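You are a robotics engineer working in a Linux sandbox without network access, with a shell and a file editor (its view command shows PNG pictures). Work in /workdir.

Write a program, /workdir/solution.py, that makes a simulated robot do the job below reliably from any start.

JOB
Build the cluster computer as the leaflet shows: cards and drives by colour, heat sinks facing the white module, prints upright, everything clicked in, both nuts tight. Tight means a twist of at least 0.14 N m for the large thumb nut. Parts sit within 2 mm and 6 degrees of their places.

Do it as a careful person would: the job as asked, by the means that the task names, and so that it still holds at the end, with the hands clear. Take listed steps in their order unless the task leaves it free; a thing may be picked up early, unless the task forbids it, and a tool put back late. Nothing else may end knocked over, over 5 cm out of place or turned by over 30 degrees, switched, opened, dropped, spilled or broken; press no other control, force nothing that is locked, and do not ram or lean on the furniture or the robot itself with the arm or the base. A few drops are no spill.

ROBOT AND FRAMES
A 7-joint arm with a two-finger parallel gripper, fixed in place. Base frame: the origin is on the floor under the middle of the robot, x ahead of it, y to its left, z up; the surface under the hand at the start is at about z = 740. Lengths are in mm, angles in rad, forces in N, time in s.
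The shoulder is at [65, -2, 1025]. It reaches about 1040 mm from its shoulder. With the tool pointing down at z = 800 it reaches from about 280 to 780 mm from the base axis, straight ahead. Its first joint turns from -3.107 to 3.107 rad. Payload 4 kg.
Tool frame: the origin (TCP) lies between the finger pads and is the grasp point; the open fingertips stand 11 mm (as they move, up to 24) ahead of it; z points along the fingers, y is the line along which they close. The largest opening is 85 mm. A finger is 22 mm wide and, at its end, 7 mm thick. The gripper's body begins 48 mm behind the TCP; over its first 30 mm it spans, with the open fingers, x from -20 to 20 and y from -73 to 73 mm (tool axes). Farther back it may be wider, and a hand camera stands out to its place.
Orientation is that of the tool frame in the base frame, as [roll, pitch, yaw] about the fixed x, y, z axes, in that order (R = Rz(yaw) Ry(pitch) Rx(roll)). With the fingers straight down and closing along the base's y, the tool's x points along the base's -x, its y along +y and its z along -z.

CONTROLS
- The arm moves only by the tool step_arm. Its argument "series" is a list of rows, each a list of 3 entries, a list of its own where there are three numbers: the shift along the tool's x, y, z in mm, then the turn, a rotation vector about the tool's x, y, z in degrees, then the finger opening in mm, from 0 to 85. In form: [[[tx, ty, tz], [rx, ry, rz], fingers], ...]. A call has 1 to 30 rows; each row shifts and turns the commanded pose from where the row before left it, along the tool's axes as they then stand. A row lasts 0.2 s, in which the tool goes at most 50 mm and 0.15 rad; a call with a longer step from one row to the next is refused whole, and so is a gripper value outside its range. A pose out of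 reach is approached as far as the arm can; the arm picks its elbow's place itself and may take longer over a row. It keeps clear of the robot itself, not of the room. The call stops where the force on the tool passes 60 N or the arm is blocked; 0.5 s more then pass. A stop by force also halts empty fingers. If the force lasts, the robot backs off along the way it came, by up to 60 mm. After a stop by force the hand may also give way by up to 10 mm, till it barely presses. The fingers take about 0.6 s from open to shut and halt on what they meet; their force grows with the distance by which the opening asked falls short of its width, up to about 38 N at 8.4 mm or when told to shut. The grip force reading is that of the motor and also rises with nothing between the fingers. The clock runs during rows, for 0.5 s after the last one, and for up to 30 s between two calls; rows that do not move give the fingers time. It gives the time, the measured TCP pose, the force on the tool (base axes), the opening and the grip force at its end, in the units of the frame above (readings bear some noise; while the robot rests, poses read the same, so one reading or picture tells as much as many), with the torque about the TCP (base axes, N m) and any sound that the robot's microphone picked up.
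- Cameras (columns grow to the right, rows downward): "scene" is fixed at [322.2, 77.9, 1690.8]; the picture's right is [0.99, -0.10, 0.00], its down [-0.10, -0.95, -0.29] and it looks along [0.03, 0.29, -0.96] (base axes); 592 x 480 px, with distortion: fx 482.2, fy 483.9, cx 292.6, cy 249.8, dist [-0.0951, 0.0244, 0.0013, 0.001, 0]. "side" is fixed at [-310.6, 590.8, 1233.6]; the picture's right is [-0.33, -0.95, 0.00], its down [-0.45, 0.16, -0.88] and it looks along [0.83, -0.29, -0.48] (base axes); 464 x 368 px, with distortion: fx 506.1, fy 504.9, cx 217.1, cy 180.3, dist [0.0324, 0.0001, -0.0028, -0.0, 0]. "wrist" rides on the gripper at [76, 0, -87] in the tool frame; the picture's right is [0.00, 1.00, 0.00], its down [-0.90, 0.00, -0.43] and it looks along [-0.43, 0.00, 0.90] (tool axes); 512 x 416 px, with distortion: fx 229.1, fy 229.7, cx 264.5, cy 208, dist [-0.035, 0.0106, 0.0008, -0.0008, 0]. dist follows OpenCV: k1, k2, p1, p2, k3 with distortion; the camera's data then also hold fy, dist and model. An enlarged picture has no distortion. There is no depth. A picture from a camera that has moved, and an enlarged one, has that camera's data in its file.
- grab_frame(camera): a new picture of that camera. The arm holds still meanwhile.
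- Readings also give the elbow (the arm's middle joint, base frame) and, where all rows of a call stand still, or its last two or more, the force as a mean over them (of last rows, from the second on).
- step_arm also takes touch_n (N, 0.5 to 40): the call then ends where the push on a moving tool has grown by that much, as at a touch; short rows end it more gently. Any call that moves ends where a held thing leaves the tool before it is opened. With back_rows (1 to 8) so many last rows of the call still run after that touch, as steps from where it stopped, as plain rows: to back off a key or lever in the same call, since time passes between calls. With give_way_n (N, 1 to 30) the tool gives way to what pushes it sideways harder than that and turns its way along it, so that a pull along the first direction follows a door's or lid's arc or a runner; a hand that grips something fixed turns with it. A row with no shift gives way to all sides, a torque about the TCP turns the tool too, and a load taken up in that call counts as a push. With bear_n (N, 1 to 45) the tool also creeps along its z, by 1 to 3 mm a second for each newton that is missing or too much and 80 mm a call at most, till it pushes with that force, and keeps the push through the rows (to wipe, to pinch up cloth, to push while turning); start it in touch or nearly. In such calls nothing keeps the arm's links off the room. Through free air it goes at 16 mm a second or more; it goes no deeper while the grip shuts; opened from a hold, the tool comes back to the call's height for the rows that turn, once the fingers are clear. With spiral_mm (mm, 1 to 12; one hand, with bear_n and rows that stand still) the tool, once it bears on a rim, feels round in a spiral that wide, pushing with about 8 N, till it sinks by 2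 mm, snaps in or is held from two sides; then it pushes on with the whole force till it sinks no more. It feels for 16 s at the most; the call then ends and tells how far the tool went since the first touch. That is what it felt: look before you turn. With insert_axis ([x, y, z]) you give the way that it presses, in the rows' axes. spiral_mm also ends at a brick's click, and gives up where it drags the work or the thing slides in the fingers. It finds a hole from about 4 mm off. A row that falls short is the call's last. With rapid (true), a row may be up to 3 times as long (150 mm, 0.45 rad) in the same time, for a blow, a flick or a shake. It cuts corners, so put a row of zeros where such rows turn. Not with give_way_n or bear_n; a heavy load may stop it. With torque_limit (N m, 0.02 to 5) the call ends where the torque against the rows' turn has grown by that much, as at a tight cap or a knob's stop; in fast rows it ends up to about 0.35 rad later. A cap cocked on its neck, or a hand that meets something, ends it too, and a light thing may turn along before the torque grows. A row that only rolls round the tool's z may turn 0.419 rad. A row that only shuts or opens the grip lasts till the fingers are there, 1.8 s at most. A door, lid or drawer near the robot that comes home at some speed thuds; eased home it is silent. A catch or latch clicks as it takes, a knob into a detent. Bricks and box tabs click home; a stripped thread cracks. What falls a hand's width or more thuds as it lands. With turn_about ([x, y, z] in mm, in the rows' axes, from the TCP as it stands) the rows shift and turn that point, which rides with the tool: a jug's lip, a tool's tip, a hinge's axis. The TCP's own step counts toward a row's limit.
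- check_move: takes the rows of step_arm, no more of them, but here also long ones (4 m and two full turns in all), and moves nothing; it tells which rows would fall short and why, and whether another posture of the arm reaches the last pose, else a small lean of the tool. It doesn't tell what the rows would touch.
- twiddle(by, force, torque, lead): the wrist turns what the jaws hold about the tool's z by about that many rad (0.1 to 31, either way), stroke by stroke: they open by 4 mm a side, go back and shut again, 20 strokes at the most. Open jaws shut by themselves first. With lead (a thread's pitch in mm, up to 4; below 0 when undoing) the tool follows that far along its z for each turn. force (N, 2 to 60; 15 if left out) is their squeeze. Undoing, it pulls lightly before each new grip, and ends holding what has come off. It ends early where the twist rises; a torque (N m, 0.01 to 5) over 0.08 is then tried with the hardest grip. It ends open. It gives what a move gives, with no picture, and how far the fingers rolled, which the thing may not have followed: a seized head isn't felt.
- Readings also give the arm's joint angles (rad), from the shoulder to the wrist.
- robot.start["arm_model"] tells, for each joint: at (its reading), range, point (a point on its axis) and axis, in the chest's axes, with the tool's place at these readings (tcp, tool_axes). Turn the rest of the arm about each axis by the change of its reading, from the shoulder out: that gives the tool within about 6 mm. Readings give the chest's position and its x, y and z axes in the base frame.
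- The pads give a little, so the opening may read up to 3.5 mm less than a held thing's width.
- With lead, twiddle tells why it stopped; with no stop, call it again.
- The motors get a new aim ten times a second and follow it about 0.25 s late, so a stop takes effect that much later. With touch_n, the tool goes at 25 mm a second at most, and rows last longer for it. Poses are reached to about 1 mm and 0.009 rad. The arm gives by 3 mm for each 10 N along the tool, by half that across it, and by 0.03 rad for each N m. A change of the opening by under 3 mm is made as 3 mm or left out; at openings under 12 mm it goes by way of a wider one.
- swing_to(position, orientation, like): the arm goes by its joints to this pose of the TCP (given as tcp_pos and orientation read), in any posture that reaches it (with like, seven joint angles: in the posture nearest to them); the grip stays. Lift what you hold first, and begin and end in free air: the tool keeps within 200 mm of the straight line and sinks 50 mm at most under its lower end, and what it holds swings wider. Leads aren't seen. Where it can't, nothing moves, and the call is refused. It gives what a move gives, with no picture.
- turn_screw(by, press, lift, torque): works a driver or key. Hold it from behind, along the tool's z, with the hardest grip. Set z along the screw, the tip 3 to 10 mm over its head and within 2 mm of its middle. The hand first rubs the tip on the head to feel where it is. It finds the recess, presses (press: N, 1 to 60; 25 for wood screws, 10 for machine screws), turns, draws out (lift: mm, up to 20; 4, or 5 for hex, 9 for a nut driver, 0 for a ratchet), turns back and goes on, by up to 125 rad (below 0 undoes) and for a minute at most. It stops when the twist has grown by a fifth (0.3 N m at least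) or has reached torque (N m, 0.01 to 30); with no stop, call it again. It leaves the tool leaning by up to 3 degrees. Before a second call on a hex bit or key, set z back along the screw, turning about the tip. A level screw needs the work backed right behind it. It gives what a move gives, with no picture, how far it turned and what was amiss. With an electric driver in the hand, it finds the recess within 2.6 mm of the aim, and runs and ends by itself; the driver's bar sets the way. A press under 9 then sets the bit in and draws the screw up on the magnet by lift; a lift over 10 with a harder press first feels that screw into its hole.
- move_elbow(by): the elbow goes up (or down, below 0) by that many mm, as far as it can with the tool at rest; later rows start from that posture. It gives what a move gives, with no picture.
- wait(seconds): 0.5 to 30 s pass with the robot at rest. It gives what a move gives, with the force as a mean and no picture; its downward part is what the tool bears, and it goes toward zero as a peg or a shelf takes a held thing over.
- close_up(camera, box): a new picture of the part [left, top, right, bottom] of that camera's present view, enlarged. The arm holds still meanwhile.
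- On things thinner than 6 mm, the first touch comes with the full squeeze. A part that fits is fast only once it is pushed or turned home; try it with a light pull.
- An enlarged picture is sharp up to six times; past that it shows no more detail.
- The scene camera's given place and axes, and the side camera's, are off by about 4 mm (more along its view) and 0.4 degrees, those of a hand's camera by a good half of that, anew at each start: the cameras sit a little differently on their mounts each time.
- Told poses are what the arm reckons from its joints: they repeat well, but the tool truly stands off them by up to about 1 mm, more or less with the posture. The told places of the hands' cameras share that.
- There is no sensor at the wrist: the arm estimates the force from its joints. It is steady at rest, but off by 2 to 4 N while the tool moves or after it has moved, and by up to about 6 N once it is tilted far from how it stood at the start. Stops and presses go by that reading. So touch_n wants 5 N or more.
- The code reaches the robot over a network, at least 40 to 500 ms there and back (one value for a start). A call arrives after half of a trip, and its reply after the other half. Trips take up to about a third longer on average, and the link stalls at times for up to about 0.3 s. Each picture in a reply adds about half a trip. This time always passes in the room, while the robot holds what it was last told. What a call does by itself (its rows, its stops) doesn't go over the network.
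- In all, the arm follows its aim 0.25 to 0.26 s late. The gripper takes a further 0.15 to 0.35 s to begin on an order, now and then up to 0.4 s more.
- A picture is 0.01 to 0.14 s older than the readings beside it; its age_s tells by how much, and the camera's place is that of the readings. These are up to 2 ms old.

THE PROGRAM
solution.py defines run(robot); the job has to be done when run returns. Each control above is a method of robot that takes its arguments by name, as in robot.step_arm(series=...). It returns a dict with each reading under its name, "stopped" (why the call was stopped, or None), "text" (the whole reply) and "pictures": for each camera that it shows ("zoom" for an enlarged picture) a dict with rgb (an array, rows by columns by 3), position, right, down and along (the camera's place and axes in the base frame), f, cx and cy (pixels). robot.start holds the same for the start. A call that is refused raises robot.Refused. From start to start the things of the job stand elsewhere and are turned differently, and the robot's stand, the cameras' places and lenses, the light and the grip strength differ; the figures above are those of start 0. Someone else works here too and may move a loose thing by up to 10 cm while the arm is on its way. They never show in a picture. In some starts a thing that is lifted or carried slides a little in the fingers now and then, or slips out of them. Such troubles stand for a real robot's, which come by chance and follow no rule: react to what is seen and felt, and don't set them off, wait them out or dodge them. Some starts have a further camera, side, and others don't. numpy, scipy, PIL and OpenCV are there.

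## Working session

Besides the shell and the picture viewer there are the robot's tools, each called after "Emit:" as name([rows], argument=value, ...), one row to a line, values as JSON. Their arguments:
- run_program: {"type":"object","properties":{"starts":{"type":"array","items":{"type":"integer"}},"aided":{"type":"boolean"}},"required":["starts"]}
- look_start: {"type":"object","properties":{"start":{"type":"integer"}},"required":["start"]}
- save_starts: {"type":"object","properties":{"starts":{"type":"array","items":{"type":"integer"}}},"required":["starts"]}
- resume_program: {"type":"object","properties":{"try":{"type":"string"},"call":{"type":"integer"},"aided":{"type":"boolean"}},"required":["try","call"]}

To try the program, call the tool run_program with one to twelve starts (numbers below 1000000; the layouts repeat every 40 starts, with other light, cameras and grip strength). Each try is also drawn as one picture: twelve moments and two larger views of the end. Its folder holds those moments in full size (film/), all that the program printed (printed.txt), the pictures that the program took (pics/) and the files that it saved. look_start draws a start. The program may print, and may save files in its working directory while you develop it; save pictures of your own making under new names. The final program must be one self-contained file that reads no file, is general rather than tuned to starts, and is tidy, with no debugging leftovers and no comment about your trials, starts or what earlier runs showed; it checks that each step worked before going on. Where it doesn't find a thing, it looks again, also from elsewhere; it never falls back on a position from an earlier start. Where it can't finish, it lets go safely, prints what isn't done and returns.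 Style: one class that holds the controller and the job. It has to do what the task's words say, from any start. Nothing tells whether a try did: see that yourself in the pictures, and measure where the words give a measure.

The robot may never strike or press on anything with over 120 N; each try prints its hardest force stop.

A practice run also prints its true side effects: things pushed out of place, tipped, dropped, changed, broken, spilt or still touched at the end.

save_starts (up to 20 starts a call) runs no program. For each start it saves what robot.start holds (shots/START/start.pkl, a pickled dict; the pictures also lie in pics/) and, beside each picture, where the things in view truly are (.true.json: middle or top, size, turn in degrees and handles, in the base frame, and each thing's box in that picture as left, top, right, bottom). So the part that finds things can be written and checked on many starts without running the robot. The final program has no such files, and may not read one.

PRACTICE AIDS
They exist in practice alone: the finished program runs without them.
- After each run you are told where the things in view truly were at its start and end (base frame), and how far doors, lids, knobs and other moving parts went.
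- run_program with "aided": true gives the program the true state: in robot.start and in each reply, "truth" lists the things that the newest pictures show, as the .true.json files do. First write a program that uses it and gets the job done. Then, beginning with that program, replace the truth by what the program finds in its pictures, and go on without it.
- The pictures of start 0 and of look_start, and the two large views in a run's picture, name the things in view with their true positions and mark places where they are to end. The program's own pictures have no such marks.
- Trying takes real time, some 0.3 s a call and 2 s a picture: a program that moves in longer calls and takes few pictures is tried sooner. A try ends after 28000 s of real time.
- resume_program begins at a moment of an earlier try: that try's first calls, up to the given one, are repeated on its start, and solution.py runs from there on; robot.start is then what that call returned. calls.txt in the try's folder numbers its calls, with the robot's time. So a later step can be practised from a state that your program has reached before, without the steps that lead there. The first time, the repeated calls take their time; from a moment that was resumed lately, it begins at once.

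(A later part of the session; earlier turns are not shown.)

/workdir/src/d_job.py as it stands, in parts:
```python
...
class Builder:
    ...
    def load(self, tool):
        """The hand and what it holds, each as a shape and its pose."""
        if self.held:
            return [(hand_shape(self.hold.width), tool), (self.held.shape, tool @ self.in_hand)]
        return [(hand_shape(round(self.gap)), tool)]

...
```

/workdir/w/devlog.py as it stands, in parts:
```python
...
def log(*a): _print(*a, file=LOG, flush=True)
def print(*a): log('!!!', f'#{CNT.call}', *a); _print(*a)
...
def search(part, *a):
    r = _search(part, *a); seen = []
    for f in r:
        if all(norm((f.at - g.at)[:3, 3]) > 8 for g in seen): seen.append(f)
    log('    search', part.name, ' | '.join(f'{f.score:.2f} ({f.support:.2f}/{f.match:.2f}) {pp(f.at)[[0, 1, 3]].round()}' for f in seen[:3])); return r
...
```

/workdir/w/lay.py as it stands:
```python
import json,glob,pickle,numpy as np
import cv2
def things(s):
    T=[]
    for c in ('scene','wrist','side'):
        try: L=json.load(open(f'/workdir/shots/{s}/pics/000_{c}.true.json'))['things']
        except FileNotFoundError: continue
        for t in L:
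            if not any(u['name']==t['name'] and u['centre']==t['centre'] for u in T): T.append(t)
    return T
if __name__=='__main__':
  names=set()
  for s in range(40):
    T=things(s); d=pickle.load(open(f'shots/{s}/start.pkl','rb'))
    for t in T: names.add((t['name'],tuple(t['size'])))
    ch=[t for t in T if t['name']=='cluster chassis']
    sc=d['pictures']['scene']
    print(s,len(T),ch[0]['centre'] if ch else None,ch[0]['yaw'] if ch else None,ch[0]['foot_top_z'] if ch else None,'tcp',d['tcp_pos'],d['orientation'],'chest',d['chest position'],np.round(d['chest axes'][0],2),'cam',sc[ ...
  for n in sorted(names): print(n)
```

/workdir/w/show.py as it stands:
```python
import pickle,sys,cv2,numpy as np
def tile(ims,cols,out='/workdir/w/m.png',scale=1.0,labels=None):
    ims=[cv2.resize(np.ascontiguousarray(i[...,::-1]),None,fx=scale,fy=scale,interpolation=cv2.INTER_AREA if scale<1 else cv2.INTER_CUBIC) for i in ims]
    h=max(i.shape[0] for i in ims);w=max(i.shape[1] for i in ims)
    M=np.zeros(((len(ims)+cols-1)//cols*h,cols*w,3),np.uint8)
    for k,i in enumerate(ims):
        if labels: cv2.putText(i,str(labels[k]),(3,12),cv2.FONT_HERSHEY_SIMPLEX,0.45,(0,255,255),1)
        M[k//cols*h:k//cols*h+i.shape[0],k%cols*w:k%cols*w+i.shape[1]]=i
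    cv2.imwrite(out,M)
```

```bash
cd /workdir; cat w/dev.py w/crops.py w/mont.py; cat shots/21/pics/*scene*.true.json | head -60
```

```text
import sys,pickle,glob,json
sys.path.insert(0,'/workdir/w')
from show import tile
import numpy as np
np.set_printoptions(suppress=True,precision=2,linewidth=160)
for f in sorted(glob.glob('/workdir/src/[a-c]_*.py')): exec(compile(open(f).read(),f,'exec'))
def rawview(pic,gap=85,tool=None,fix=np.eye(4)):
    R=np.c_[pic['right'],pic['down'],pic['along']]; u,_,vt=np.linalg.svd(R)
    told=pose(pic['position'],u@vt)
    img=cv2.GaussianBlur(pic['rgb'].astype(np.float32),(0,0),1.0)
    v=SimpleNamespace(told=told,camera=told@fix,f=pic['f'],centre=np.array([pic['cx'],pic['cy']]),image=img,rgb=pic['rgb'],cover=[])
    if tool is not None: v.cover=[(hand_shape(gap,False),tool)]; v.tool=tool
    return v
def toolpose(r): return pose(r['tcp_pos'],Rotation.from_euler('xyz',r['orientation']).as_matrix())
def ortho(v,at,xr,yr,z,s):
    xs=np.arange(xr[0],xr[1],1/s); ys=np.arange(yr[1],yr[0],-1/s)
    G=np.stack(list(np.meshgrid(xs,ys))+[np.full((len(ys),len(xs)),float(z))],-1)
    im=sample(v.rgb,project(v,apply(at,G))).copy()
    return im
def grid(im,xr,yr,s,step=10):
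    o=im.copy()
    for x in np.arange(np.ceil(xr[0]/step)*step,xr[1],step): cv2.line(o,(int(round((x-xr[0])*s)),0),(int(round((x-xr[0])*s)),9999),(255,255,0) if x else (255,0,0),1)
    for y in np.arange(np.ceil(yr[0]/step)*step,yr[1],step): cv2.line(o,(0,int(round((yr[1]-y)*s))),(9999,int(round((yr[1]-y)*s))),(255,255,0) if y else (255,0,0),1)
    return cv2.addWeighted(o,0.25,im,0.75,0)
def draw(v,items,s=1,others=(),gain=1.0):
    im=cv2.resize(np.clip(v.rgb*gain,0,255).astype(np.uint8),None,fx=s,fy=s,interpolation=cv2.INTER_CUBIC)
    for th,at in items:
        pl,_,w,_=edges_in_view(th,at,v,[o for o in list(items)+list(others) if o[1] is not at])
        for p in (project(v,apply(at,pl))+0.5)*s-0.5: cv2.circle(im,(int(p[0]*16),int(p[1]*16)),14,(255,0,255),-1,cv2.LINE_AA,4)
    return im
def bundle(build,P,free,views,at,dofs=(0,1,5),fix=np.eye(4),fixfree=False,widths=(2,1.2,0.8,0.5,0.35,0.25,0.25),per_view=0,verbose=True,others=()):
    """fit model params, pose, hand-eye (and small per-view shifts)"""
    P=dict(P); nv=len(views); pv=np.zeros((nv,6))
    def cams(fix,pv):
        for v,q in zip(views,pv): v.camera=moved(v.told@fix,q)
    for w in widths:
        cams(fix,pv); th=build(**P)
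        F=[edge_search(th,at,v,others,3*w) for v in views]
        for it in range(3):
            cams(fix,pv); n00=len(th.edges); th=build(**P)
            if len(th.edges)!=n00: break
            A=[];b=[];W=[]
            ths=[build(**{**P,k:P[k]+1e-3}) for k in free] if it==0 else ths; th0=th if it==0 else th0
            for iv,f in enumerate(F):
                if f is None: continue
                def pl(t):
                    eye=apply(inv(at),f.view.camera[:3,3]); e=t.edges[f.number]
                    ax=e[:,:3]-e[:,9:10]*(e[:,3:6]+e[:,6:9]); ray=unit(eye-ax); a=(ray*e[:,3:6]).sum(1); bb=(ray*e[:,6:9]).sum(1)
                    out=np.where(((a>0)&(bb>0))[:,None],e[:,3:6]+e[:,6:9],abs(bb)[:,None]*e[:,3:6]+abs(a)[:,None]*e[:,6:9])
                    return ax+e[:,9:10]*unit(out)
                if len(th.edges)!=(n0:=getattr(f,'n0',len(th.edges))): continue
                f.n0=n0
                f.place=pl(th); p0=pl(th0)
                e,t=edge_errors(f,at,w); J=edge_slopes(f,at,at)
                Jp=np.array([((pl(x)-p0)*J[:,:3]).sum(1)/1e-3 if len(x.edges)==n0 else 0*e for x in ths]).reshape(len(free),len(e)).T
                rel=inv(f.view.camera)@at; loc=apply(rel,f.place); push=J[:,:3]@rel[:3,:3].T
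                Jc=-np.c_[push,np.cross(loc,push)]
                Jv=np.zeros((len(e),6*nv)); Jv[:,6*iv:6*iv+6]=Jc
                A.append(np.c_[J[:,list(dofs)],Jp,Jc,Jv]);b.append(e);W.append(t)
            if not A: break
            A=np.vstack(A);b=np.concatenate(b);W=np.concatenate(W)/max(w,0.3)**2
            nd,nf=len(dofs),len(free)
            pri=np.r_[np.full(nd,1e-4),np.full(nf,0.5),(1/np.array([3,3,3,.01,.01,.01])**2 if fixfree else np.full(6,1e12)),np.tile(1/np.array([per_view+1e-6]*3+[per_view/400+1e-9]*3)**2,nv)]
            cur=np.r_[np.zeros(nd+nf),offset(np.eye(4),fix)*fixfree,pv.ravel()]
            H=A.T@(A*W[:,None])+np.diag(pri); d=np.linalg.solve(H,A.T@(W*b)-pri*cur)
            s=np.zeros(6); s[list(dofs)]=d[:nd]; at=moved(at,s)
            for k,x in zip(free,d[nd:nd+nf]): P[k]+=x
            fix=moved(fix,d[nd+nf:nd+nf+6]); pv+=d[nd+nf+6:].reshape(nv,6)
    cams(fix,pv)
    if verbose:
        sd=np.sqrt(np.diag(np.linalg.inv(H)))
        print('at',at[:3,3],np.degrees(Rotation.from_matrix(at[:3,:3]).as_euler('xyz')),'rms',np.sqrt((W*b*b).sum()/W.sum()).round(3),'trust',(W.mean()*max(w,.3)**2).round(2))
        print(' '.join(f'{k}={P[k]:.2f}' for k in free))
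        if fixfree: print('fix',offset(np.eye(4),fix)*[1,1,1,57.3,57.3,57.3])
    return P,at,fix,pv
def loadview(run,n):
    d=pickle.load(open(glob.glob(f'/workdir/runs/{run:03d}_*/views/{n:03d}.pkl')[0],'rb'))
    v=SimpleNamespace(**d); v.image=cv2.GaussianBlur(v.rgb.astype(np.float32),(0,0),1.0); v.cover=[(hand_shape(round(min(v.gap,85)),False),v.tool)]
    return v
def loadviews(d,ns=None):
    out=[]
    for f in sorted(glob.glob(f'/workdir/runs/{d}/views/*.pkl')):
        if ns is not None and int(f[-7:-4]) not in ns: continue
        v=SimpleNamespace(**pickle.load(open(f,'rb'))); v.image=cv2.GaussianBlur(v.rgb.astype(np.float32),(0,0),1.0); v.cover=[(hand_shape(round(min(v.gap,85)),False),v.tool)]
        out.append(v)
    return out
from lay import things
def truth_parts(start):
    P=kit(); ch=None
    for t in things(start%40):
        at=pose(np.r_[t['centre'][:2],t['foot_top_z'][0]],np.radians(t['yaw'])*Z); n=t['name'].split()
        if n[-1]=='chassis': ch=at@pose(-10*Y); continue
        for p in P:
            if p.at is None and p.name.split()[-1]==n[-1] and (len(p.name.split())==1 or p.name.split()[0]==n[0]):
                p.at=at@pose(-2*X) if n[-1]=='card' else at@pose(turn=np.pi*Z*(n[-1]=='guide')); p.tilt=t['tilt']
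                if n[-1]=='backplane': p.at[2,3]=t['centre'][2]-6.3
                break
    return ch,P
def prep(V):
    m=mat_tone(V)
    for v in V: v.maps={}; v.mat=m
    return m
def sceneview(d):
    p=pickle.load(open(f'/workdir/runs/{d}/scene0.pkl','rb')); p=p.get('pictures',{'zoom':p})['zoom']; v=rawview(p); prep([v]); return v
def surveyed(d):
    V=loadviews(d,range(7,15)); m=prep(V); ch=V[0].chassis; L=[]
    while len(L)<2 and (at:=leaflet(V,apply(ch,(0,20,0)))) is not None:
        L.append((leaflet_shape(60,8),at)); cover(V,L[-1:])
    V2=loadviews(d,range(3,7))
    for v in V2: v.maps={}; v.mat=m; v.camera=v.told@inv(V[0].told)@V[0].camera
    cover(V2,L); return V+V2,ch,L
from dev import *
def views_of(d,ns):
    V=loadviews(d,ns)
    for v in V: v.maps={}; v.cover+= [(leaflet_shape(130,3),a) for a in v.leaflets]
    return V
def crop(v,pt,r=40,size=200):
    p=project(v,np.asarray(pt,float)); s=v.f/apply(inv(v.camera),pt)[2]*r
    if not (0<p[0]<v.rgb.shape[1] and 0<p[1]<v.rgb.shape[0]): return None
    M=np.array([[2*s/size,0,p[0]-s],[0,2*s/size,p[1]-s]])
    return cv2.warpAffine(v.rgb,M,(size,size),flags=cv2.INTER_CUBIC|cv2.WARP_INVERSE_MAP)
if __name__=='__main__':
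    d=sys.argv[1]; a,b=int(sys.argv[2]),int(sys.argv[3]); pt=[float(x) for x in sys.argv[4:7]]; r=float(sys.argv[7])
    V=views_of(d,range(a,b+1)); C=[(crop(v,pt,r,300),v.n) for v in V]; C=[c for c in C if c[0] is not None]
    tile([c[0] for c in C],4,labels=[c[1] for c in C]); print(V[0].rgb.shape,V[0].f)
import sys,cv2,numpy as np
def mont(files,out,cols=3,scale=1.0,crop=None):
    ims=[]
    for f in files:
        im=cv2.imread(f)
        if crop: im=im[crop[1]:crop[3],crop[0]:crop[2]]
        im=cv2.resize(im,None,fx=scale,fy=scale,interpolation=cv2.INTER_CUBIC if scale>1 else cv2.INTER_AREA)
        cv2.putText(im,f[-28:],(3,12),cv2.FONT_HERSHEY_SIMPLEX,0.4,(0,255,255),1)
        ims.append(im)
    h=max(i.shape[0] for i in ims);w=max(i.shape[1] for i in ims)
    rows=(len(ims)+cols-1)//cols
    M=np.zeros((rows*h,cols*w,3),np.uint8)
    for k,i in enumerate(ims):
        M[k//cols*h:k//cols*h+i.shape[0],k%cols*w:k%cols*w+i.shape[1]]=i
    cv2.imwrite(out,M)
if __name__=='__main__':
    mont(sys.argv[4:],sys.argv[1],int(sys.argv[2]),float(sys.argv[3]))
{"time_s": 0.0, "things": [{"name": "cluster chassis", "centre": [546.0, 169.0, 789.0], "size": [204.0, 120.0, 98.0], "yaw": -90.0, "tilt": 0, "foot_top_z": [740.0, 838.0], "box": [254, 199, 357, 311]}, {"name": "cream card guide", "centre": [640.0, 354.0, 760.0], "size": [108.0, 12.0, 41.0], "yaw": -82.0, "tilt": 0, "foot_top_z": [740.0, 781.0], "box": [379, 181, 410, 233]}, {"name": "cream card guide", "centre": [765.0, 357.0, 760.0], "size": [108.0, 12.0, 41.0], "yaw": 100.0, "tilt": 0, "foot_top_z": [740.0, 781.0], "box": [430, 214, 461, 267]}, {"name": "cooling fan", "centre": [721.0, 71.0, 765.0], "size": [50.0, 20.0, 50.0], "yaw": 146.0, "tilt": 0, "foot_top_z": [740.0, 790.0], "box": [340, 329, 362, 357]},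 {"name": "silver pillar", "centre": [660.0, 257.0, 785.0], "size": [12.0, 12.0, 74.0], "yaw": -75.0, "tilt": 0, "foot_top_z": [748.0, 822.0], "box": [373, 242, 386, 254]}, {"name": "silver pillar", "centre": [672.0, 215.0, 785.0], "size": [12.0, 12.0, 74.0], "yaw": -75.0, "tilt": 0, "foot_top_z": [748.0, 822.0], "box": [366, 263, 379, 274]}, {"name": "black top plate", "centre": [423.0, 35.0, 754.0], "size": [202.0, 58.0, 4.0], "yaw": -99.0, "tilt": 0, "foot_top_z": [752.0, 756.0], "box": [174, 227, 264, 318]}, {"name": "green backplane", "centre": [406.0, 351.0, 755.0], "size": [160.0, 56.0, 13.0], "yaw": -97.0, "tilt": 19, "foot_top_z": [740.0, 770.0], "box": [269, 118, 337, 182]}, {"name": "orange power module", "centre": [524.0, 13.0, 754.0], "size": [22.0, 34.0, 28.0], "yaw": 22.0, "tilt": 0, "foot_top_z": [740.0, 768.0], "box": [246, 300, 261, 319]}, {"name": "white network module", "centre": [517.0, -43.0, 754.0], "size": [22.0, 34.0, 28.0], "yaw": -89.0, "tilt": 0, "foot_top_z": [740.0, 768.0], "box": [223, 321, 245, 340]}, {"name": "red compute card", "centre": [556.0, 376.0, 782.0], "size": [16.0, 64.0, 76.0], "yaw": -72.0, "tilt": 0, "foot_top_z": [744.0, 820.0], "box": [352, 161, 386, 181]}, {"name": "red flash drive", "centre": [587.0, 3.0, 763.0], "size": [8.0, 17.0, 35.0], "yaw": -87.0, "tilt": 0, "foot_top_z": [745.0, 780.0], "box": [271, 328, 280, 335]}, {"name": "yellow compute card", "centre": [538.0, 433.0, 782.0], "size": [16.0, 64.0, 76.0], "yaw": -72.0, "tilt": 0, "foot_top_z": [744.0, 820.0], "box": [360, 134, 393, 156]}, {"name": "yellow flash drive", "centre": [590.0, -61.0, 763.0], "size": [8.0, 17.0, 35.0], "yaw": -87.0, "tilt": 0, "foot_top_z": [745.0, 780.0], "box": [254, 356, 263, 364]}, {"name": "green compute card", "centre": [566.0, 348.0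, 782.0], "size": [16.0, 64.0, 76.0], "yaw": -72.0, "tilt": 0, "foot_top_z": [744.0, 820.0], "box": [348, 174, 382, 196]}, {"name": "green flash drive", "centre": [585.0, 35.0, 763.0], "size": [8.0, 17.0, 35.0], "yaw": -87.0, "tilt": 0, "foot_top_z": [745.0, 780.0], "box": [280, 314, 288, 322]}]}
```

```bash
cd /workdir; python3 w/mont.py w/m.png 2 1.3 runs/024_start261/ov/{031,034,039,046}.jpg; python3 - <<'E'
import json
for s in range(40):
    import glob
    f=glob.glob(f'/workdir/shots/{s}/pics/*scene*.true.json')
    if not f: continue
    T=json.load(open(f[0]))['things']
    bp=[t for t in T if 'backplane' in t['name']]
    ch=[t for t in T if 'chassis' in t['name']]
    print(s, [(t['centre'],t['yaw'],t['tilt'],t['foot_top_z']) for t in bp], [t['name'] for t in T if t['tilt']>2 and 'backplane' not in t['name']])
E
```

```text
0 [([208.0, 372.0, 758.0], 160.0, 0, [752.0, 765.0])] []
1 [([176.0, 350.0, 758.0], -25.0, 0, [752.0, 765.0])] []
2 [([-11.0, 536.0, 758.0], -46.0, 0, [752.0, 765.0])] []
3 [([147.0, 566.0, 754.0], 138.0, 6, [740.0, 769.0])] []
4 [([200.0, 380.0, 758.0], 155.0, 0, [752.0, 765.0])] []
5 [([105.0, 409.0, 757.0], -16.0, 8, [740.0, 775.0])] []
6 [([93.0, 428.0, 758.0], 128.0, 0, [752.0, 765.0])] []
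7 [([173.0, 432.0, 756.0], 137.0, 7, [740.0, 771.0])] []
8 [([213.0, 319.0, 758.0], 144.0, 0, [752.0, 765.0])] []
9 [([107.0, 552.0, 758.0], 113.0, 0, [752.0, 765.0])] []
10 [([235.0, 289.0, 757.0], 110.0, 7, [740.0, 774.0])] []
11 [([60.0, 408.0, 752.0], -47.0, 13, [740.0, 765.0])] []
12 [([164.0, 451.0, 758.0], -45.0, 0, [752.0, 765.0])] []
13 [([285.0, 376.0, 758.0], -43.0, 5, [745.0, 771.0])] []
14 [([39.0, 750.0, 756.0], 57.0, 14, [740.0, 772.0])] []
15 [([291.0, 327.0, 758.0], -51.0, 5, [745.0, 772.0])] []
16 [([165.0, 327.0, 758.0], -42.0, 0, [752.0, 765.0])] []
17 [([112.0, 476.0, 755.0], 133.0, 7, [740.0, 771.0])] []
18 [([119.0, 456.0, 758.0], -35.0, 0, [752.0, 765.0])] []
19 [([149.0, 419.0, 757.0], 113.0, 11, [740.0, 774.0])] []
20 [([119.0, 549.0, 754.0], -10.0, 5, [740.0, 768.0])] []
21 [([406.0, 351.0, 755.0], -97.0, 19, [740.0, 770.0])] []
22 [([351.0, 176.0, 756.0], -116.0, 7, [740.0, 773.0])] []
23 [([117.0, 472.0, 758.0], -54.0, 0, [752.0, 765.0])] []
24 [([183.0, 408.0, 758.0], -80.0, 0, [752.0, 765.0])] []
25 [([197.0, 412.0, 757.0], -20.0, 7, [740.0, 774.0])] []
26 [([72.0, 436.0, 758.0], 108.0, 0, [752.0, 765.0])] []
27 [([142.0, 401.0, 758.0], -23.0, 0, [752.0, 765.0])] []
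28 [([-16.0, 537.0, 755.0], -19.0, 6, [740.0, 770.0])] []
29 [([306.0, 110.0, 758.0], -68.0, 5, [745.0, 771.0])] []
30 [([336.0, 261.0, 758.0], -91.0, 0, [752.0, 765.0])] []
31 [([161.0, 472.0, 758.0], -59.0, 0, [752.0, 765.0])] []
32 [([273.0, 436.0, 758.0], 130.0, 0, [752.0, 765.0])] []
33 [([100.0, 506.0, 755.0], 133.0, 6, [740.0, 770.0])] []
34 [([135.0, 390.0, 756.0], 137.0, 7, [740.0, 772.0])] []
35 [([77.0, 482.0, 758.0], -42.0, 0, [752.0, 765.0])] []
36 [([339.0, 193.0, 758.0], -91.0, 0, [752.0, 765.0])] []
37 [([142.0, 466.0, 756.0], -52.0, 7, [740.0, 772.0])] []
38 [([80.0, 450.0, 758.0], 127.0, 8, [740.0, 776.0])] []
39 [([88.0, 553.0, 755.0], 146.0, 6, [740.0, 770.0])] []
```

View /workdir/w/m.png

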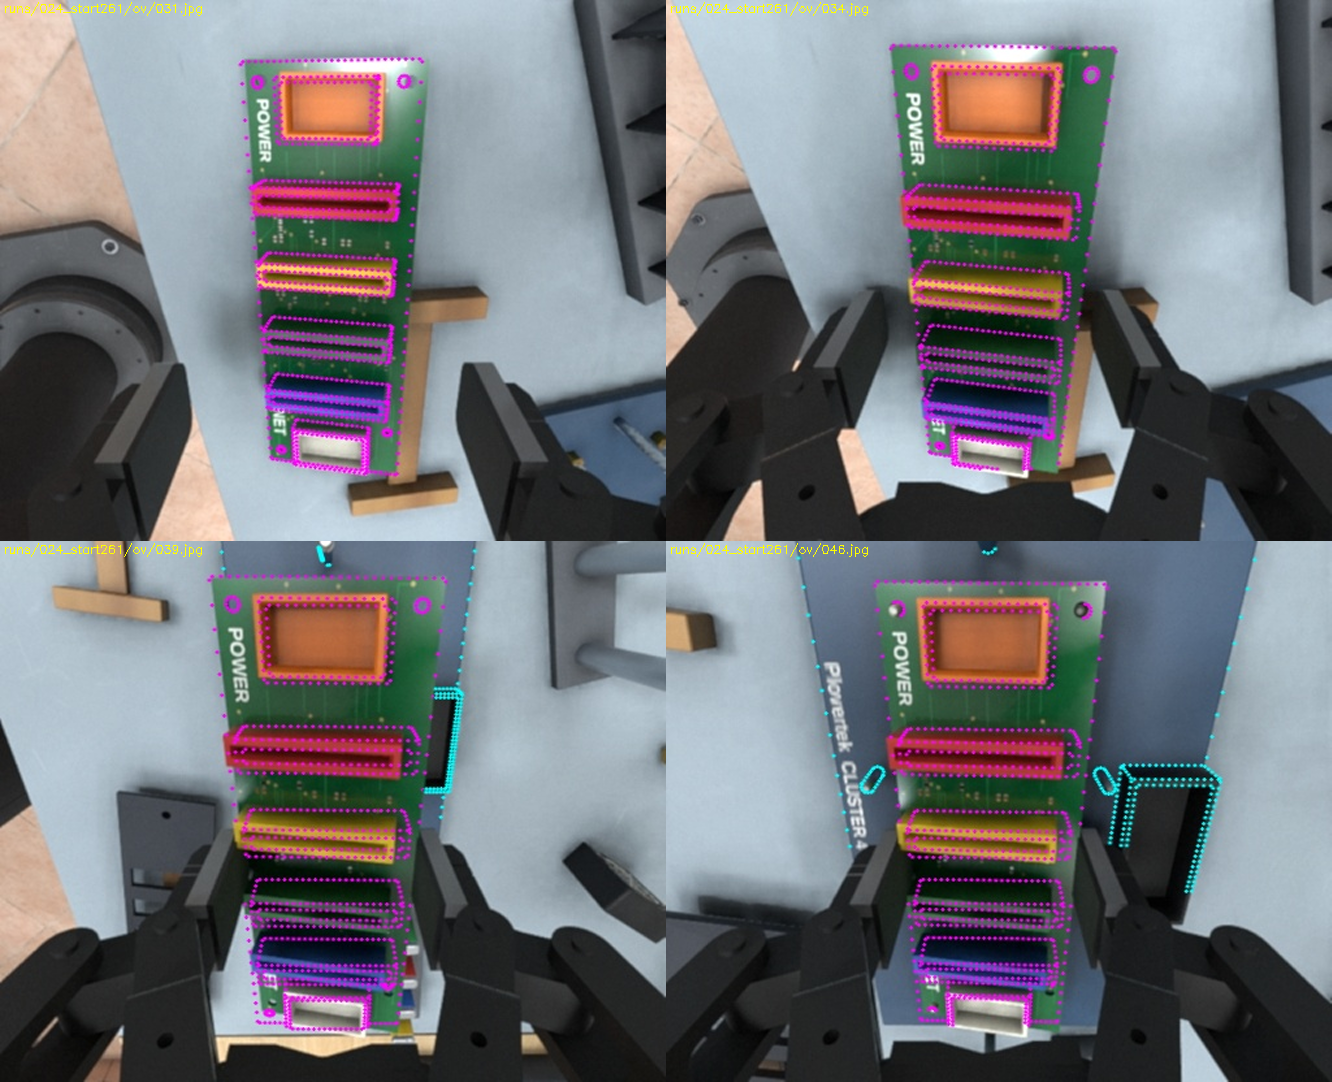

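```bash
cd /workdir; grep -E "search backplane|!!!|plan|leaflets" runs/024_start254/log.txt | head -12 | cut -c1-220; ls runs/024_start254/ runs/024_start254/views | head -70 | tr '\n' ' '; cd w; python3 crops.py 024_start254 30 40 39 750 755 130; ls -t /workdir/w/*.png | head -2; cat show.py
```

```text
    search backplane 0.71 (0.71/0.85) [ 41. 750.  56.] | 0.10 (0.53/0.11) [  27.  728. -124.] | 0.07 (0.27/0.17) [  3. 763.  88.]
  leaflets [array([446.8, 687.8, 740.9, -46.8,  60. ]), array([  60.8, 1022.4,  739.5,  -45.8,   60. ])] unknown []
===== 0 backplane
!!! #29 backplane: the hand has no room to take it
    search backplane 0.68 (0.68/0.85) [ 41. 749.  57.] | 0.09 (0.48/0.11) [  28.  727. -125.]
!!! #36 backplane: the hand has no room to take it
    search backplane 0.68 (0.68/0.86) [ 41. 749.  57.] | 0.09 (0.49/0.11) [  28.  727. -125.]
!!! #43 backplane: the hand has no room to take it
    search backplane 0.68 (0.68/0.86) [ 41. 749.  57.] | 0.09 (0.48/0.11) [  28.  727. -125.]
!!! #50 backplane: the hand has no room to take it
    search backplane 0.68 (0.68/0.86) [ 41. 749.  57.] | 0.09 (0.47/0.11) [  28.  727. -125.]
!!! #57 backplane: the hand has no room to take it
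runs/024_start254/: calls.txt film film.png log.txt ov pics printed.txt solution.py state_0.pkl state_c29.pkl state_c36.pkl state_c43.pkl state_c50.pkl state_c57.pkl state_c64.pkl state_c71.pkl state_c78.pkl state_c85.pkl state_c92.pkl views  runs/024_start254/views: 002.pkl 003.pkl 005.pkl 007.pkl 009.pkl 011.pkl 013.pkl 014.pkl 016.pkl 017.pkl 019.pkl 020.pkl 022.pkl 023.pkl 025.pkl 026.pkl 028.pkl 029.pkl 032.pkl 033.pkl 035.pkl 036.pkl 039.pkl 040.pkl 042.pkl 043.pkl 046.pkl 047.pkl 049.pkl 050.pkl 053.pkl 054.pkl 056.pkl 057.pkl 060.pkl 061.pkl 063.pkl 064.pkl 067.pkl 068.pkl 070.pkl 071.pkl 074.pkl 075.pkl 077.pkl 078.pkl 081.pkl (416, 512, 3) 392.2
/workdir/w/m.png
/workdir/w/m0.png
import pickle,sys,cv2,numpy as np
def tile(ims,cols,out='/workdir/w/m.png',scale=1.0,labels=None):
    ims=[cv2.resize(np.ascontiguousarray(i[...,::-1]),None,fx=scale,fy=scale,interpolation=cv2.INTER_AREA if scale<1 else cv2.INTER_CUBIC) for i in ims]
    h=max(i.shape[0] for i in ims);w=max(i.shape[1] for i in ims)
    M=np.zeros(((len(ims)+cols-1)//cols*h,cols*w,3),np.uint8)
    for k,i in enumerate(ims):
        if labels: cv2.putText(i,str(labels[k]),(3,12),cv2.FONT_HERSHEY_SIMPLEX,0.45,(0,255,255),1)
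        M[k//cols*h:k//cols*h+i.shape[0],k%cols*w:k%cols*w+i.shape[1]]=i
    cv2.imwrite(out,M)
```

View /workdir/w/m.png

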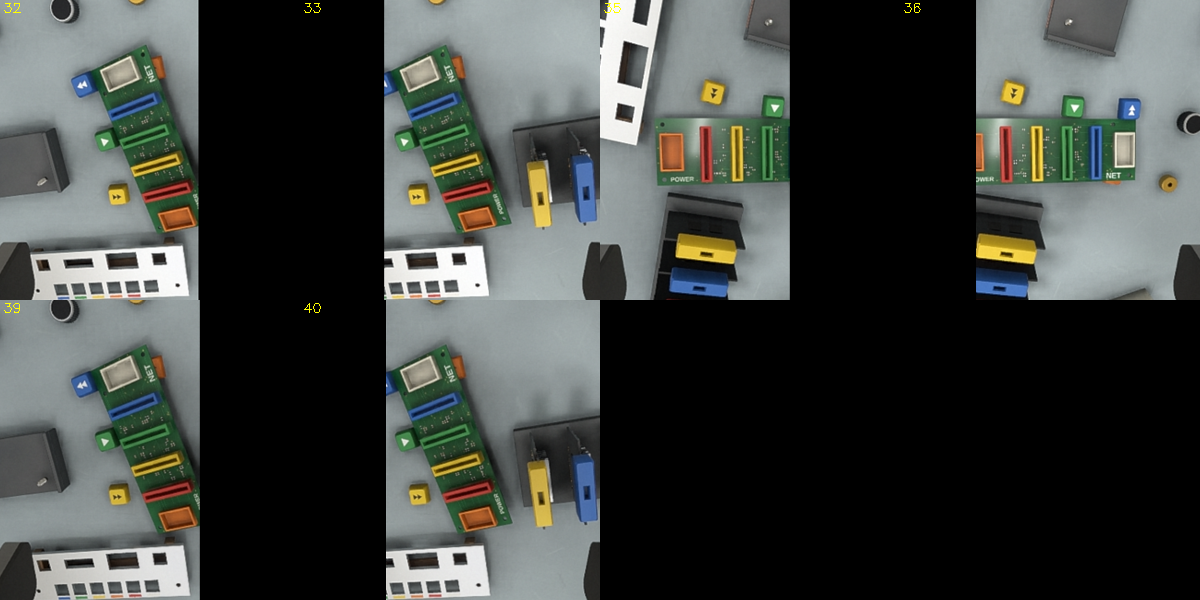

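```bash
cd /workdir; cat > w/ins.py <<'E'
import sys,re
# compact insertion story per part: last sights before contact, pushes, sounds
for f in sys.argv[2:]:
    txt=open(f'/workdir/runs/{f}/log.txt').read()
    for blk in txt.split('===== ')[1:]:
        name=blk.split('\n')[0]
        if not re.search(sys.argv[1],name): continue
        out=[];L=blk.split('\n');last=None;contact=False
        for l in L:
            if 'sight miss' in l:
                v=[float(x) for x in re.findall(r'-?\d+\.?\d*',l)]; s=f'({v[0]:.1f},{v[1]:.1f},{v[2]:.1f}|{v[3]:.1f},{v[4]:.1f},{v[5]:.1f})'
                if contact: out.append(s)
                last=s
            elif ' move ' in l and ('bear_n' in l or ('touch_n' in l and ('STOP' in l or "8.0}" not in l))):
                if not contact and last: out.append(last)
                contact=True; out.append(('S' if 'spiral' in l else 'B' if 'bear' in l else 'P')+re.search(r"_n': (\d+)",l).group(1))
            elif 'heard' in l: out.append('*'+re.search(r'heard: (\w+)',l).group(1))
            elif '!!!' in l: out.append('!!'+l.split(':')[-1][:25]); contact=False
            elif 'height in seat' in l: out.append('h'+l.split()[3])
        print(f[-3:],name[:16],' '.join(out)[:330])
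E
python3 w/ins.py 'module' 023_start210 024_start{249,258,259,260,263,272}; python3 w/ins.py 'drive' 023_start210 024_start{258,259,260}
```

```text
210 1 white module (0.2,0.2,9.1|-0.2,0.3,-0.2) P8 (-0.5,0.8,5.2|-0.2,0.5,-0.1) P13 P19 *snap S20 (-0.3,0.2,-0.4|-0.1,0.2,-0.2) h0.1
210 2 orange module (-0.1,0.6,8.1|0.2,0.2,-0.2) P8 (-0.1,1.2,5.4|0.3,0.5,-0.1) P13 P19 *snap S20 (-0.3,-0.1,-0.0|0.6,0.4,-0.1) h-0.1
249 1 white module (0.1,0.3,9.1|-0.2,-0.0,0.2) P8 (-0.5,1.1,5.4|-0.2,0.1,0.3) S20 (-0.4,-0.1,3.1|1.5,0.9,0.7) !! it would not go into its (0.0,0.0,8.6|-0.2,0.6,0.0) P8 (-0.4,0.7,4.9|-0.2,0.8,0.1) *snap S20 (-0.6,0.4,-0.4|-0.1,0.5,-0.0) h-0.2
249 2 orange module (0.1,0.3,10.3|0.2,-0.0,0.1) P8 (-0.1,1.2,5.1|0.2,0.0,0.1) *snap S20 (-0.4,0.2,-0.1|2.2,0.3,-0.4) h-0.2
258 1 white module (0.5,-0.1,8.8|0.1,0.1,0.4) P8 (-0.2,0.9,6.2|0.1,0.3,0.3) S20 (-0.1,-0.0,3.1|-0.7,-0.2,-1.5) !! it would not go into its (-0.1,-0.4,9.1|-0.2,-0.3,0.2) P8 (-0.1,0.8,6.0|-0.1,-0.1,0.2) S20 (-0.1,-0.2,3.6|1.8,0.5,-0.2) !! it would not go into its (-0.3,0.3,8.1|0.1,-0.4,-0.1) P8 (-0.2,1.3,6.5|0.1,-0.1,-0.1) *snap S20 (-0.1,-0.9,0.8|-
258 2 orange module (-0.2,0.0,9.2|0.3,-0.1,-0.2) P8 (-0.4,0.8,5.7|0.3,-0.1,-0.2) *snap S20 (-0.3,0.1,0.5|-0.1,-0.1,-0.2) h0.2
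259 1 white module (-0.4,-0.4,8.9|-0.1,0.1,0.2) P8 (-0.3,0.7,5.3|-0.1,0.1,0.2) *snap S20 (-0.1,0.3,-0.1|0.1,0.0,0.0) h-0.1
259 2 orange module (-0.6,0.2,8.8|-0.2,-0.3,-0.4) P8 (-0.4,0.9,4.8|0.0,0.2,-0.4) *snap S20 (-0.5,0.3,-0.7|0.0,-0.2,-0.4) h-0.5
260 1 white module !! it is not where it was s (0.1,0.4,8.7|-0.1,0.2,0.2) P8 (0.0,1.1,5.9|-0.1,0.1,0.2) *snap S20 (-0.0,0.2,-0.1|0.3,-0.4,0.1) h0.3
260 2 orange module (-0.5,0.0,8.8|0.0,-0.1,-0.1) P8 (0.2,0.8,5.5|0.0,-0.1,-0.1) *snap S20 (0.2,0.3,0.3|0.5,-0.9,-0.3) h0.1
263 1 white module (-0.4,0.4,8.9|-0.0,0.6,-0.2) P8 (-0.3,1.2,5.6|-0.0,0.7,-0.2) *snap S20 (-0.4,0.2,0.0|1.6,-0.4,0.1) h0.2
263 2 orange module (0.2,0.4,9.5|-0.2,0.1,0.1) P8 (-0.4,1.1,5.3|-0.2,0.2,0.1) *snap S20 (-0.4,0.2,-0.3|-0.2,-0.1,-0.1) h0.1
272 1 white module !! it is not where it was s (0.2,-0.3,8.0|0.1,-0.4,0.1) P8 (0.1,0.8,5.3|0.4,-0.3,0.1) *snap S20 (0.3,0.1,-0.1|0.2,-0.6,-0.0) h0.0
272 2 orange module (-0.2,-0.1,9.7|0.2,0.1,0.2) P8 (0.4,1.0,5.1|0.2,0.0,0.2) *snap S20 (0.5,0.2,-0.3|0.2,-0.3,-0.0) h-0.2
210 15 red drive (-0.0,-0.1,11.0|0.1,0.1,0.1) P8 (-0.7,0.8,5.4|0.1,0.1,0.2) *snap P13 (-1.2,0.5,-0.1|0.0,0.2,0.2) h-0.4
210 16 yellow drive (0.4,0.4,10.4|-0.1,0.0,-0.0) P8 (-0.8,0.1,5.9|-0.1,0.0,0.0) *snap P13 (-0.1,-0.2,0.2|-0.1,-0.1,-0.0) h0.5
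210 17 green drive (0.6,0.4,10.8|-0.1,-0.1,-0.1) P8 (0.0,0.4,5.9|-0.0,-0.2,-0.1) *snap P13 (-0.5,0.3,-0.4|-0.1,-0.1,-0.1) h-0.8
210 18 blue drive (-0.1,0.4,10.6|-0.1,-0.1,-0.2) P8 (0.3,0.6,5.7|-0.1,-0.1,-0.2) *snap P13 (-0.2,0.4,-0.3|-0.2,0.1,-0.2) h-0.9 !!!!! #590 The cluster comp
258 15 red drive (0.4,0.3,10.8|0.0,0.2,0.2) P8 (0.5,-0.6,6.5|-0.0,0.2,0.2) *snap S20 (1.9,0.3,0.3|-0.1,0.6,0.2) h0.0
258 16 yellow drive (0.1,0.0,10.7|0.1,-0.2,-0.1) P8 (0.9,-0.3,5.9|0.1,-0.2,-0.2) S20 (2.2,1.3,4.2|-0.9,-0.3,-1.4) !! it would not go into its (-0.3,0.6,10.5|0.1,-0.0,0.1) P8 (0.6,-1.0,7.8|-0.1,-0.1,0.0) *snap S10 (-0.5,0.4,0.9|-0.1,0.5,-0.2) (-0.4,0.4,1.0|-0.1,0.5,-0.2) h0.5
258 17 green drive (0.2,0.1,11.2|-0.0,0.2,-0.4) P8 (0.6,-0.6,6.2|0.0,0.1,-0.5) S20 (0.6,-0.7,1.8|0.2,0.1,0.1) *snap h1.3
258 18 blue drive (0.1,0.6,11.1|-0.1,-0.2,-0.1) P8 (0.2,-0.2,5.9|-0.1,-0.2,-0.1) *snap S20 (0.8,-0.3,1.0|-0.0,-0.2,-0.3) h0.6 !!!!! #506 The cluster comp
259 15 red drive (-0.6,-0.0,11.7|0.3,0.1,-0.2) P8 (0.1,-0.5,7.5|0.3,0.1,-0.3) S10 (-0.5,-0.2,4.2|0.3,0.1,-0.7) *snap S20 (-0.7,-0.0,1.4|0.1,-0.8,-0.1) h0.9
259 16 yellow drive (0.4,0.1,11.1|0.0,0.2,-0.1) P8 (0.7,0.1,4.9|0.2,0.3,-0.1) *snap S20 (1.5,-1.4,1.3|0.2,0.0,-0.0) h1.0
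259 17 green drive (0.1,-0.1,11.1|0.0,-0.3,0.0) P8 (0.5,-0.5,5.1|-0.2,-0.3,0.0) S20 (2.8,0.1,3.2|-0.5,-0.3,0.7) !! it would not go into its (0.4,-0.1,11.3|-0.1,-0.1,-0.3) P8 (1.2,-0.8,6.9|-0.0,-0.1,-0.3) *snap S10 (2.7,3.3,1.3|-0.5,0.3,-0.4) (2.7,3.3,1.3|-0.5,0.5,-0.4) h1.5
259 18 blue drive (-0.4,-0.0,10.9|-0.2,0.1,-0.3) P8 (0.3,-1.1,4.7|-0.1,0.1,-0.5) *snap S20 (1.0,-0.9,-0.1|-0.1,0.7,-0.1) h-0.3 !!!!! #463 The cluster comp
260 15 red drive (0.1,-0.3,10.2|0.0,-0.1,0.2) P8 (-0.6,0.1,7.1|-0.0,-0.1,0.1) *snap S10 (-0.7,0.2,1.5|0.2,-0.7,1.4) (-0.8,0.2,1.5|0.2,-0.6,1.4) h1.5
260 16 yellow drive (-0.4,-0.2,10.1|-0.1,0.1,0.1) P8 (-0.7,0.5,5.3|-0.1,0.1,0.2) S20 (-2.2,1.2,3.5|-0.6,-0.1,-0.3) !! it would not go into its (-0.2,-0.2,10.7|-0.1,-0.0,-0.3) P8 (-0.6,-0.4,7.3|0.0,0.1,-0.4) *snap S10 (-2.2,0.8,1.1|0.1,-0.3,-0.4) (-2.3,0.9,1.1|0.1,-0.4,-0.4) h0.9
260 17 green drive (0.2,-0.2,10.3|-0.1,-0.1,-0.1) P8 (-0.3,0.5,7.0|-0.1,-0.1,-0.1) S10 (2.8,0.4,4.4|0.3,-3.0,0.0) *snap S20 (-0.3,0.1,1.3|0.8,-3.0,-0.1) h1.0
260 18 blue drive (-0.3,-0.3,11.7|-0.2,-0.0,-0.1) P8 (-0.3,0.5,6.9|-0.3,0.1,0.0) S10 (1.1,0.1,3.4|0.3,0.1,-1.1) *snap S20 (2.2,0.2,0.8|-0.3,0.2,-0.1) h0.7 !!!!! #485 The cluster comp
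```

```bash
cd /workdir; python3 w/ins.py 'card' 023_start210 024_start{249,258,263} | cut -c1-260; python3 w/ins.py 'backplane|guide|fan|pillar|plate|nut' 024_start{258,259,263}| cut -c1-220
```

```text
210 6 red card (-0.6,0.1,24.5|0.2,0.3,-0.1) P8 (0.6,0.5,5.9|0.2,-0.2,-0.2) P13 P19 *snap S20 (0.6,0.1,0.2|-0.3,-0.9,-0.2) h-0.2
210 7 yellow card (-0.3,-0.1,24.9|-0.2,-0.1,-0.2) P8 (0.5,0.2,5.9|-0.1,-0.5,-0.2) P13 P19 *snap S20 (1.0,-0.2,-0.1|0.4,-0.0,-0.1) h-0.3
210 8 green card (-0.3,-0.4,24.1|0.2,0.3,-0.2) P8 (0.7,0.3,5.3|0.2,-0.3,-0.3) P13 P19 *snap S20 (0.5,0.1,-0.3|-0.1,-0.8,0.2) h-0.4
210 9 blue card (0.1,0.3,24.3|0.2,-0.0,-0.2) P8 (1.0,0.7,5.6|0.3,-0.4,-0.1) P13 P19 *snap S20 (1.0,0.2,-0.1|-0.4,-1.4,0.0) h-0.2
249 6 red card (0.4,0.1,22.8|-0.1,0.1,0.0) P8 (0.4,0.7,5.8|-0.1,0.1,-0.0) *snap S20 (0.3,-0.4,-0.8|0.2,0.5,-1.0) h-0.2
249 7 yellow card (-0.3,0.3,24.6|0.0,0.3,-0.2) P8 (-1.1,0.6,5.4|0.1,0.6,-0.2) *snap S20 (-1.5,-0.1,-0.2|0.1,1.8,-0.1) h-0.6
249 8 green card (0.2,0.4,23.1|0.1,-0.0,-0.4) P8 (0.7,0.4,6.0|0.0,-0.3,-0.3) *snap S20 (0.7,-0.6,-0.3|-0.5,1.3,-0.4) h-0.7
249 9 blue card (-0.1,-0.1,24.0|-0.0,0.1,0.2) P8 (-1.2,0.6,5.8|0.1,0.5,0.2) *snap S20 (-1.5,-0.6,-0.2|-0.3,1.2,0.2) h-0.9
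258 6 red card (1.2,-0.2,24.9|0.2,-0.6,0.1) P8 (-1.1,0.6,5.6|0.2,0.6,0.1) *snap S20 (-1.9,0.2,-0.3|0.0,1.6,-0.4) h-1.3
258 7 yellow card (-0.5,0.2,24.2|-0.1,0.6,-0.4) P8 (-1.9,1.2,4.8|0.1,1.1,-0.1) *snap S20 (-2.4,0.6,0.9|-0.0,-1.5,0.1) h0.7
258 8 green card (-0.4,0.1,24.5|-0.0,-0.2,0.3) P8 (0.7,0.4,6.0|-0.1,-0.4,0.3) *snap S20 (0.6,0.0,-0.2|0.1,1.1,0.3) h-0.6
258 9 blue card (0.3,0.1,24.2|0.2,0.6,-0.0) P8 (-0.7,0.5,6.2|0.1,0.5,0.0) *snap S20 (-0.3,-0.1,0.1|-0.1,1.2,-0.1) h-0.2
263 6 red card (-0.4,0.2,24.7|0.1,0.2,-0.1) P8 (0.4,0.5,5.8|0.0,-0.1,-0.1) *snap S20 (0.6,-0.1,-0.1|-0.2,0.7,0.2) h-0.2
263 7 yellow card (0.4,-0.1,24.6|0.1,-0.3,-0.2) P8 (0.6,0.1,5.5|0.0,-0.6,-0.2) *snap S20 (0.6,-0.8,-0.3|-0.3,0.7,0.1) h-0.5
263 8 green card (0.3,0.0,24.0|0.2,0.2,-0.3) P8 (0.9,0.5,6.0|0.1,0.1,-0.2) *snap S20 (0.5,-0.1,-0.3|-0.1,1.6,-0.0) h-0.3
263 9 blue card (0.1,0.4,24.1|0.0,-0.1,0.1) P8 (1.0,0.4,5.7|0.0,-0.5,0.3) *snap S20 (1.4,-0.2,-0.3|-0.0,-0.2,0.3) h-0.2
258 0 backplane (-0.5,-0.4,9.7|-0.3,-0.0,-0.1) P8 (-0.0,0.3,1.4|0.3,-0.1,0.1) h0.7 P8 *snap P30 h-0.3
258 3 guide (-0.0,0.4,15.7|0.1,-0.0,-0.0) P8 (0.2,0.6,0.8|0.0,-0.1,-0.0) h0.7
258 4 guide (-0.3,0.1,15.8|0.2,-0.1,0.1) P8 (-0.2,0.7,0.4|0.2,-0.1,0.1) h0.2
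258 5 fan (0.3,-0.2,31.9|0.1,-0.3,0.4) P8 (0.7,-1.2,11.4|-0.1,-0.5,0.4) S10 (-0.2,-0.5,-0.7|-1.1,-0.0,1.7) h-0.6
258 10 pillar (0.4,-0.2,91.8|-0.1,-0.2,-0.2) P8 (-0.3,-0.3,0.5|-0.1,-0.2,-0.2) h0.3
258 11 pillar (-0.5,-0.3,91.3|-0.2,-0.3,0.2) P8 (-0.6,0.5,0.4|-0.1,-0.4,0.1) h-0.1
258 12 plate (0.1,0.6,18.6|0.1,0.1,-0.3) P8 (0.7,0.0,0.6|0.1,-0.1,-0.3) h0.2
258 13 nut (-0.2,0.1,13.6|0.1,-0.4,-0.2) P8 (-0.4,0.2,4.0|-0.1,-0.3,-0.2) h3.3 h-1.2
258 14 nut (0.5,-0.1,14.7|-0.3,0.0,-0.2) P8 (-1.0,-0.5,4.3|-0.3,0.1,-0.2) h4.0 h4.0
259 0 backplane (-0.3,0.1,9.6|-0.1,-0.4,-0.2) P8 (-0.0,0.1,1.8|-0.1,-0.3,-0.1) h0.8 P8 *snap P30 h-0.4
259 3 guide (-0.1,-0.4,16.0|0.1,0.1,-0.3) P8 (-0.1,-0.9,14.0|0.1,0.2,-0.2) S10 (0.6,1.2,-0.1|0.1,0.1,0.5) h-0.6
259 4 guide (-0.6,0.3,15.6|0.1,-0.0,-0.2) P8 (-0.1,1.1,0.1|0.4,0.0,-0.3) h-0.4
259 5 fan (-0.2,0.3,33.0|-0.1,-0.0,0.1) P8 (-0.3,0.6,-0.2|0.1,0.0,0.1) h-0.5
259 10 pillar (0.1,0.4,92.4|0.1,-0.1,-0.0) P8 (-0.7,0.3,-0.1|0.1,-0.1,-0.1) h-0.3
259 11 pillar (0.2,-0.5,91.7|0.1,-0.0,-0.1) P8 (0.0,-0.3,0.3|0.0,-0.3,-0.0) h-0.0
259 12 plate (-0.2,-0.2,18.0|-0.2,0.1,-0.4) P8 (-0.2,-0.2,12.0|-0.2,2.4,-0.4) S10 (-0.2,-0.1,9.8|-0.1,5.0,-0.3) !! it would not go into its (0.3,-0.2,17.6|0.3,-0.1,-0.1) P8 (0.1,-0.1,12.0|0.1,5.5,-0.1) S10 (0.7,0.1,0.9|-
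259 13 nut (0.0,0.4,14.4|-0.4,-0.0,0.3) P8 (0.0,-0.2,4.9|-0.4,-0.1,0.3) h4.6 h4.7
259 14 nut (0.4,-0.1,13.9|0.2,-0.0,-0.2) P8 (-0.4,0.4,4.9|0.1,0.0,-0.2) h4.7 h4.6
263 0 backplane (-0.1,-0.3,10.5|-0.1,0.1,0.0) P8 (-0.2,0.3,1.2|-0.1,-0.1,0.1) h1.3 P8 *snap P30 h0.0
263 3 guide (0.3,-0.1,15.9|-0.3,-0.1,0.3) P8 (0.5,-0.5,13.9|-0.3,-0.1,0.3) S10 (0.1,1.3,-0.0|-0.9,0.0,-0.2) h-0.3
263 4 guide (-0.0,0.2,16.4|-0.1,-0.1,0.4) P8 (0.1,1.0,0.1|-0.1,0.0,0.4) h0.1
263 5 fan (-0.2,-0.3,32.3|-0.2,0.3,-0.1) P8 (0.0,0.6,0.8|-0.7,0.2,-0.1) h0.4
263 10 pillar (0.5,-0.0,91.2|0.2,0.2,-0.2) P8 (-0.2,0.6,0.6|0.2,0.2,-0.1) h0.1
263 11 pillar (0.4,0.0,92.3|-0.1,0.1,0.1) P8 (-0.6,0.1,0.9|-0.2,0.1,0.1) h0.8
263 12 plate (0.4,0.0,18.3|-0.0,-0.2,0.2) P8 (-0.2,0.3,1.1|0.1,-0.1,0.1) h0.8
263 13 nut (0.2,0.4,13.1|-0.0,0.2,-0.1) P8 (-1.0,-0.0,4.6|-0.1,0.2,-0.1) h4.2 h4.2
263 14 nut (-0.4,0.0,14.2|0.2,0.2,-0.1) P8 (-0.2,-0.4,4.7|0.3,0.2,-0.3) h4.3 h4.2
```

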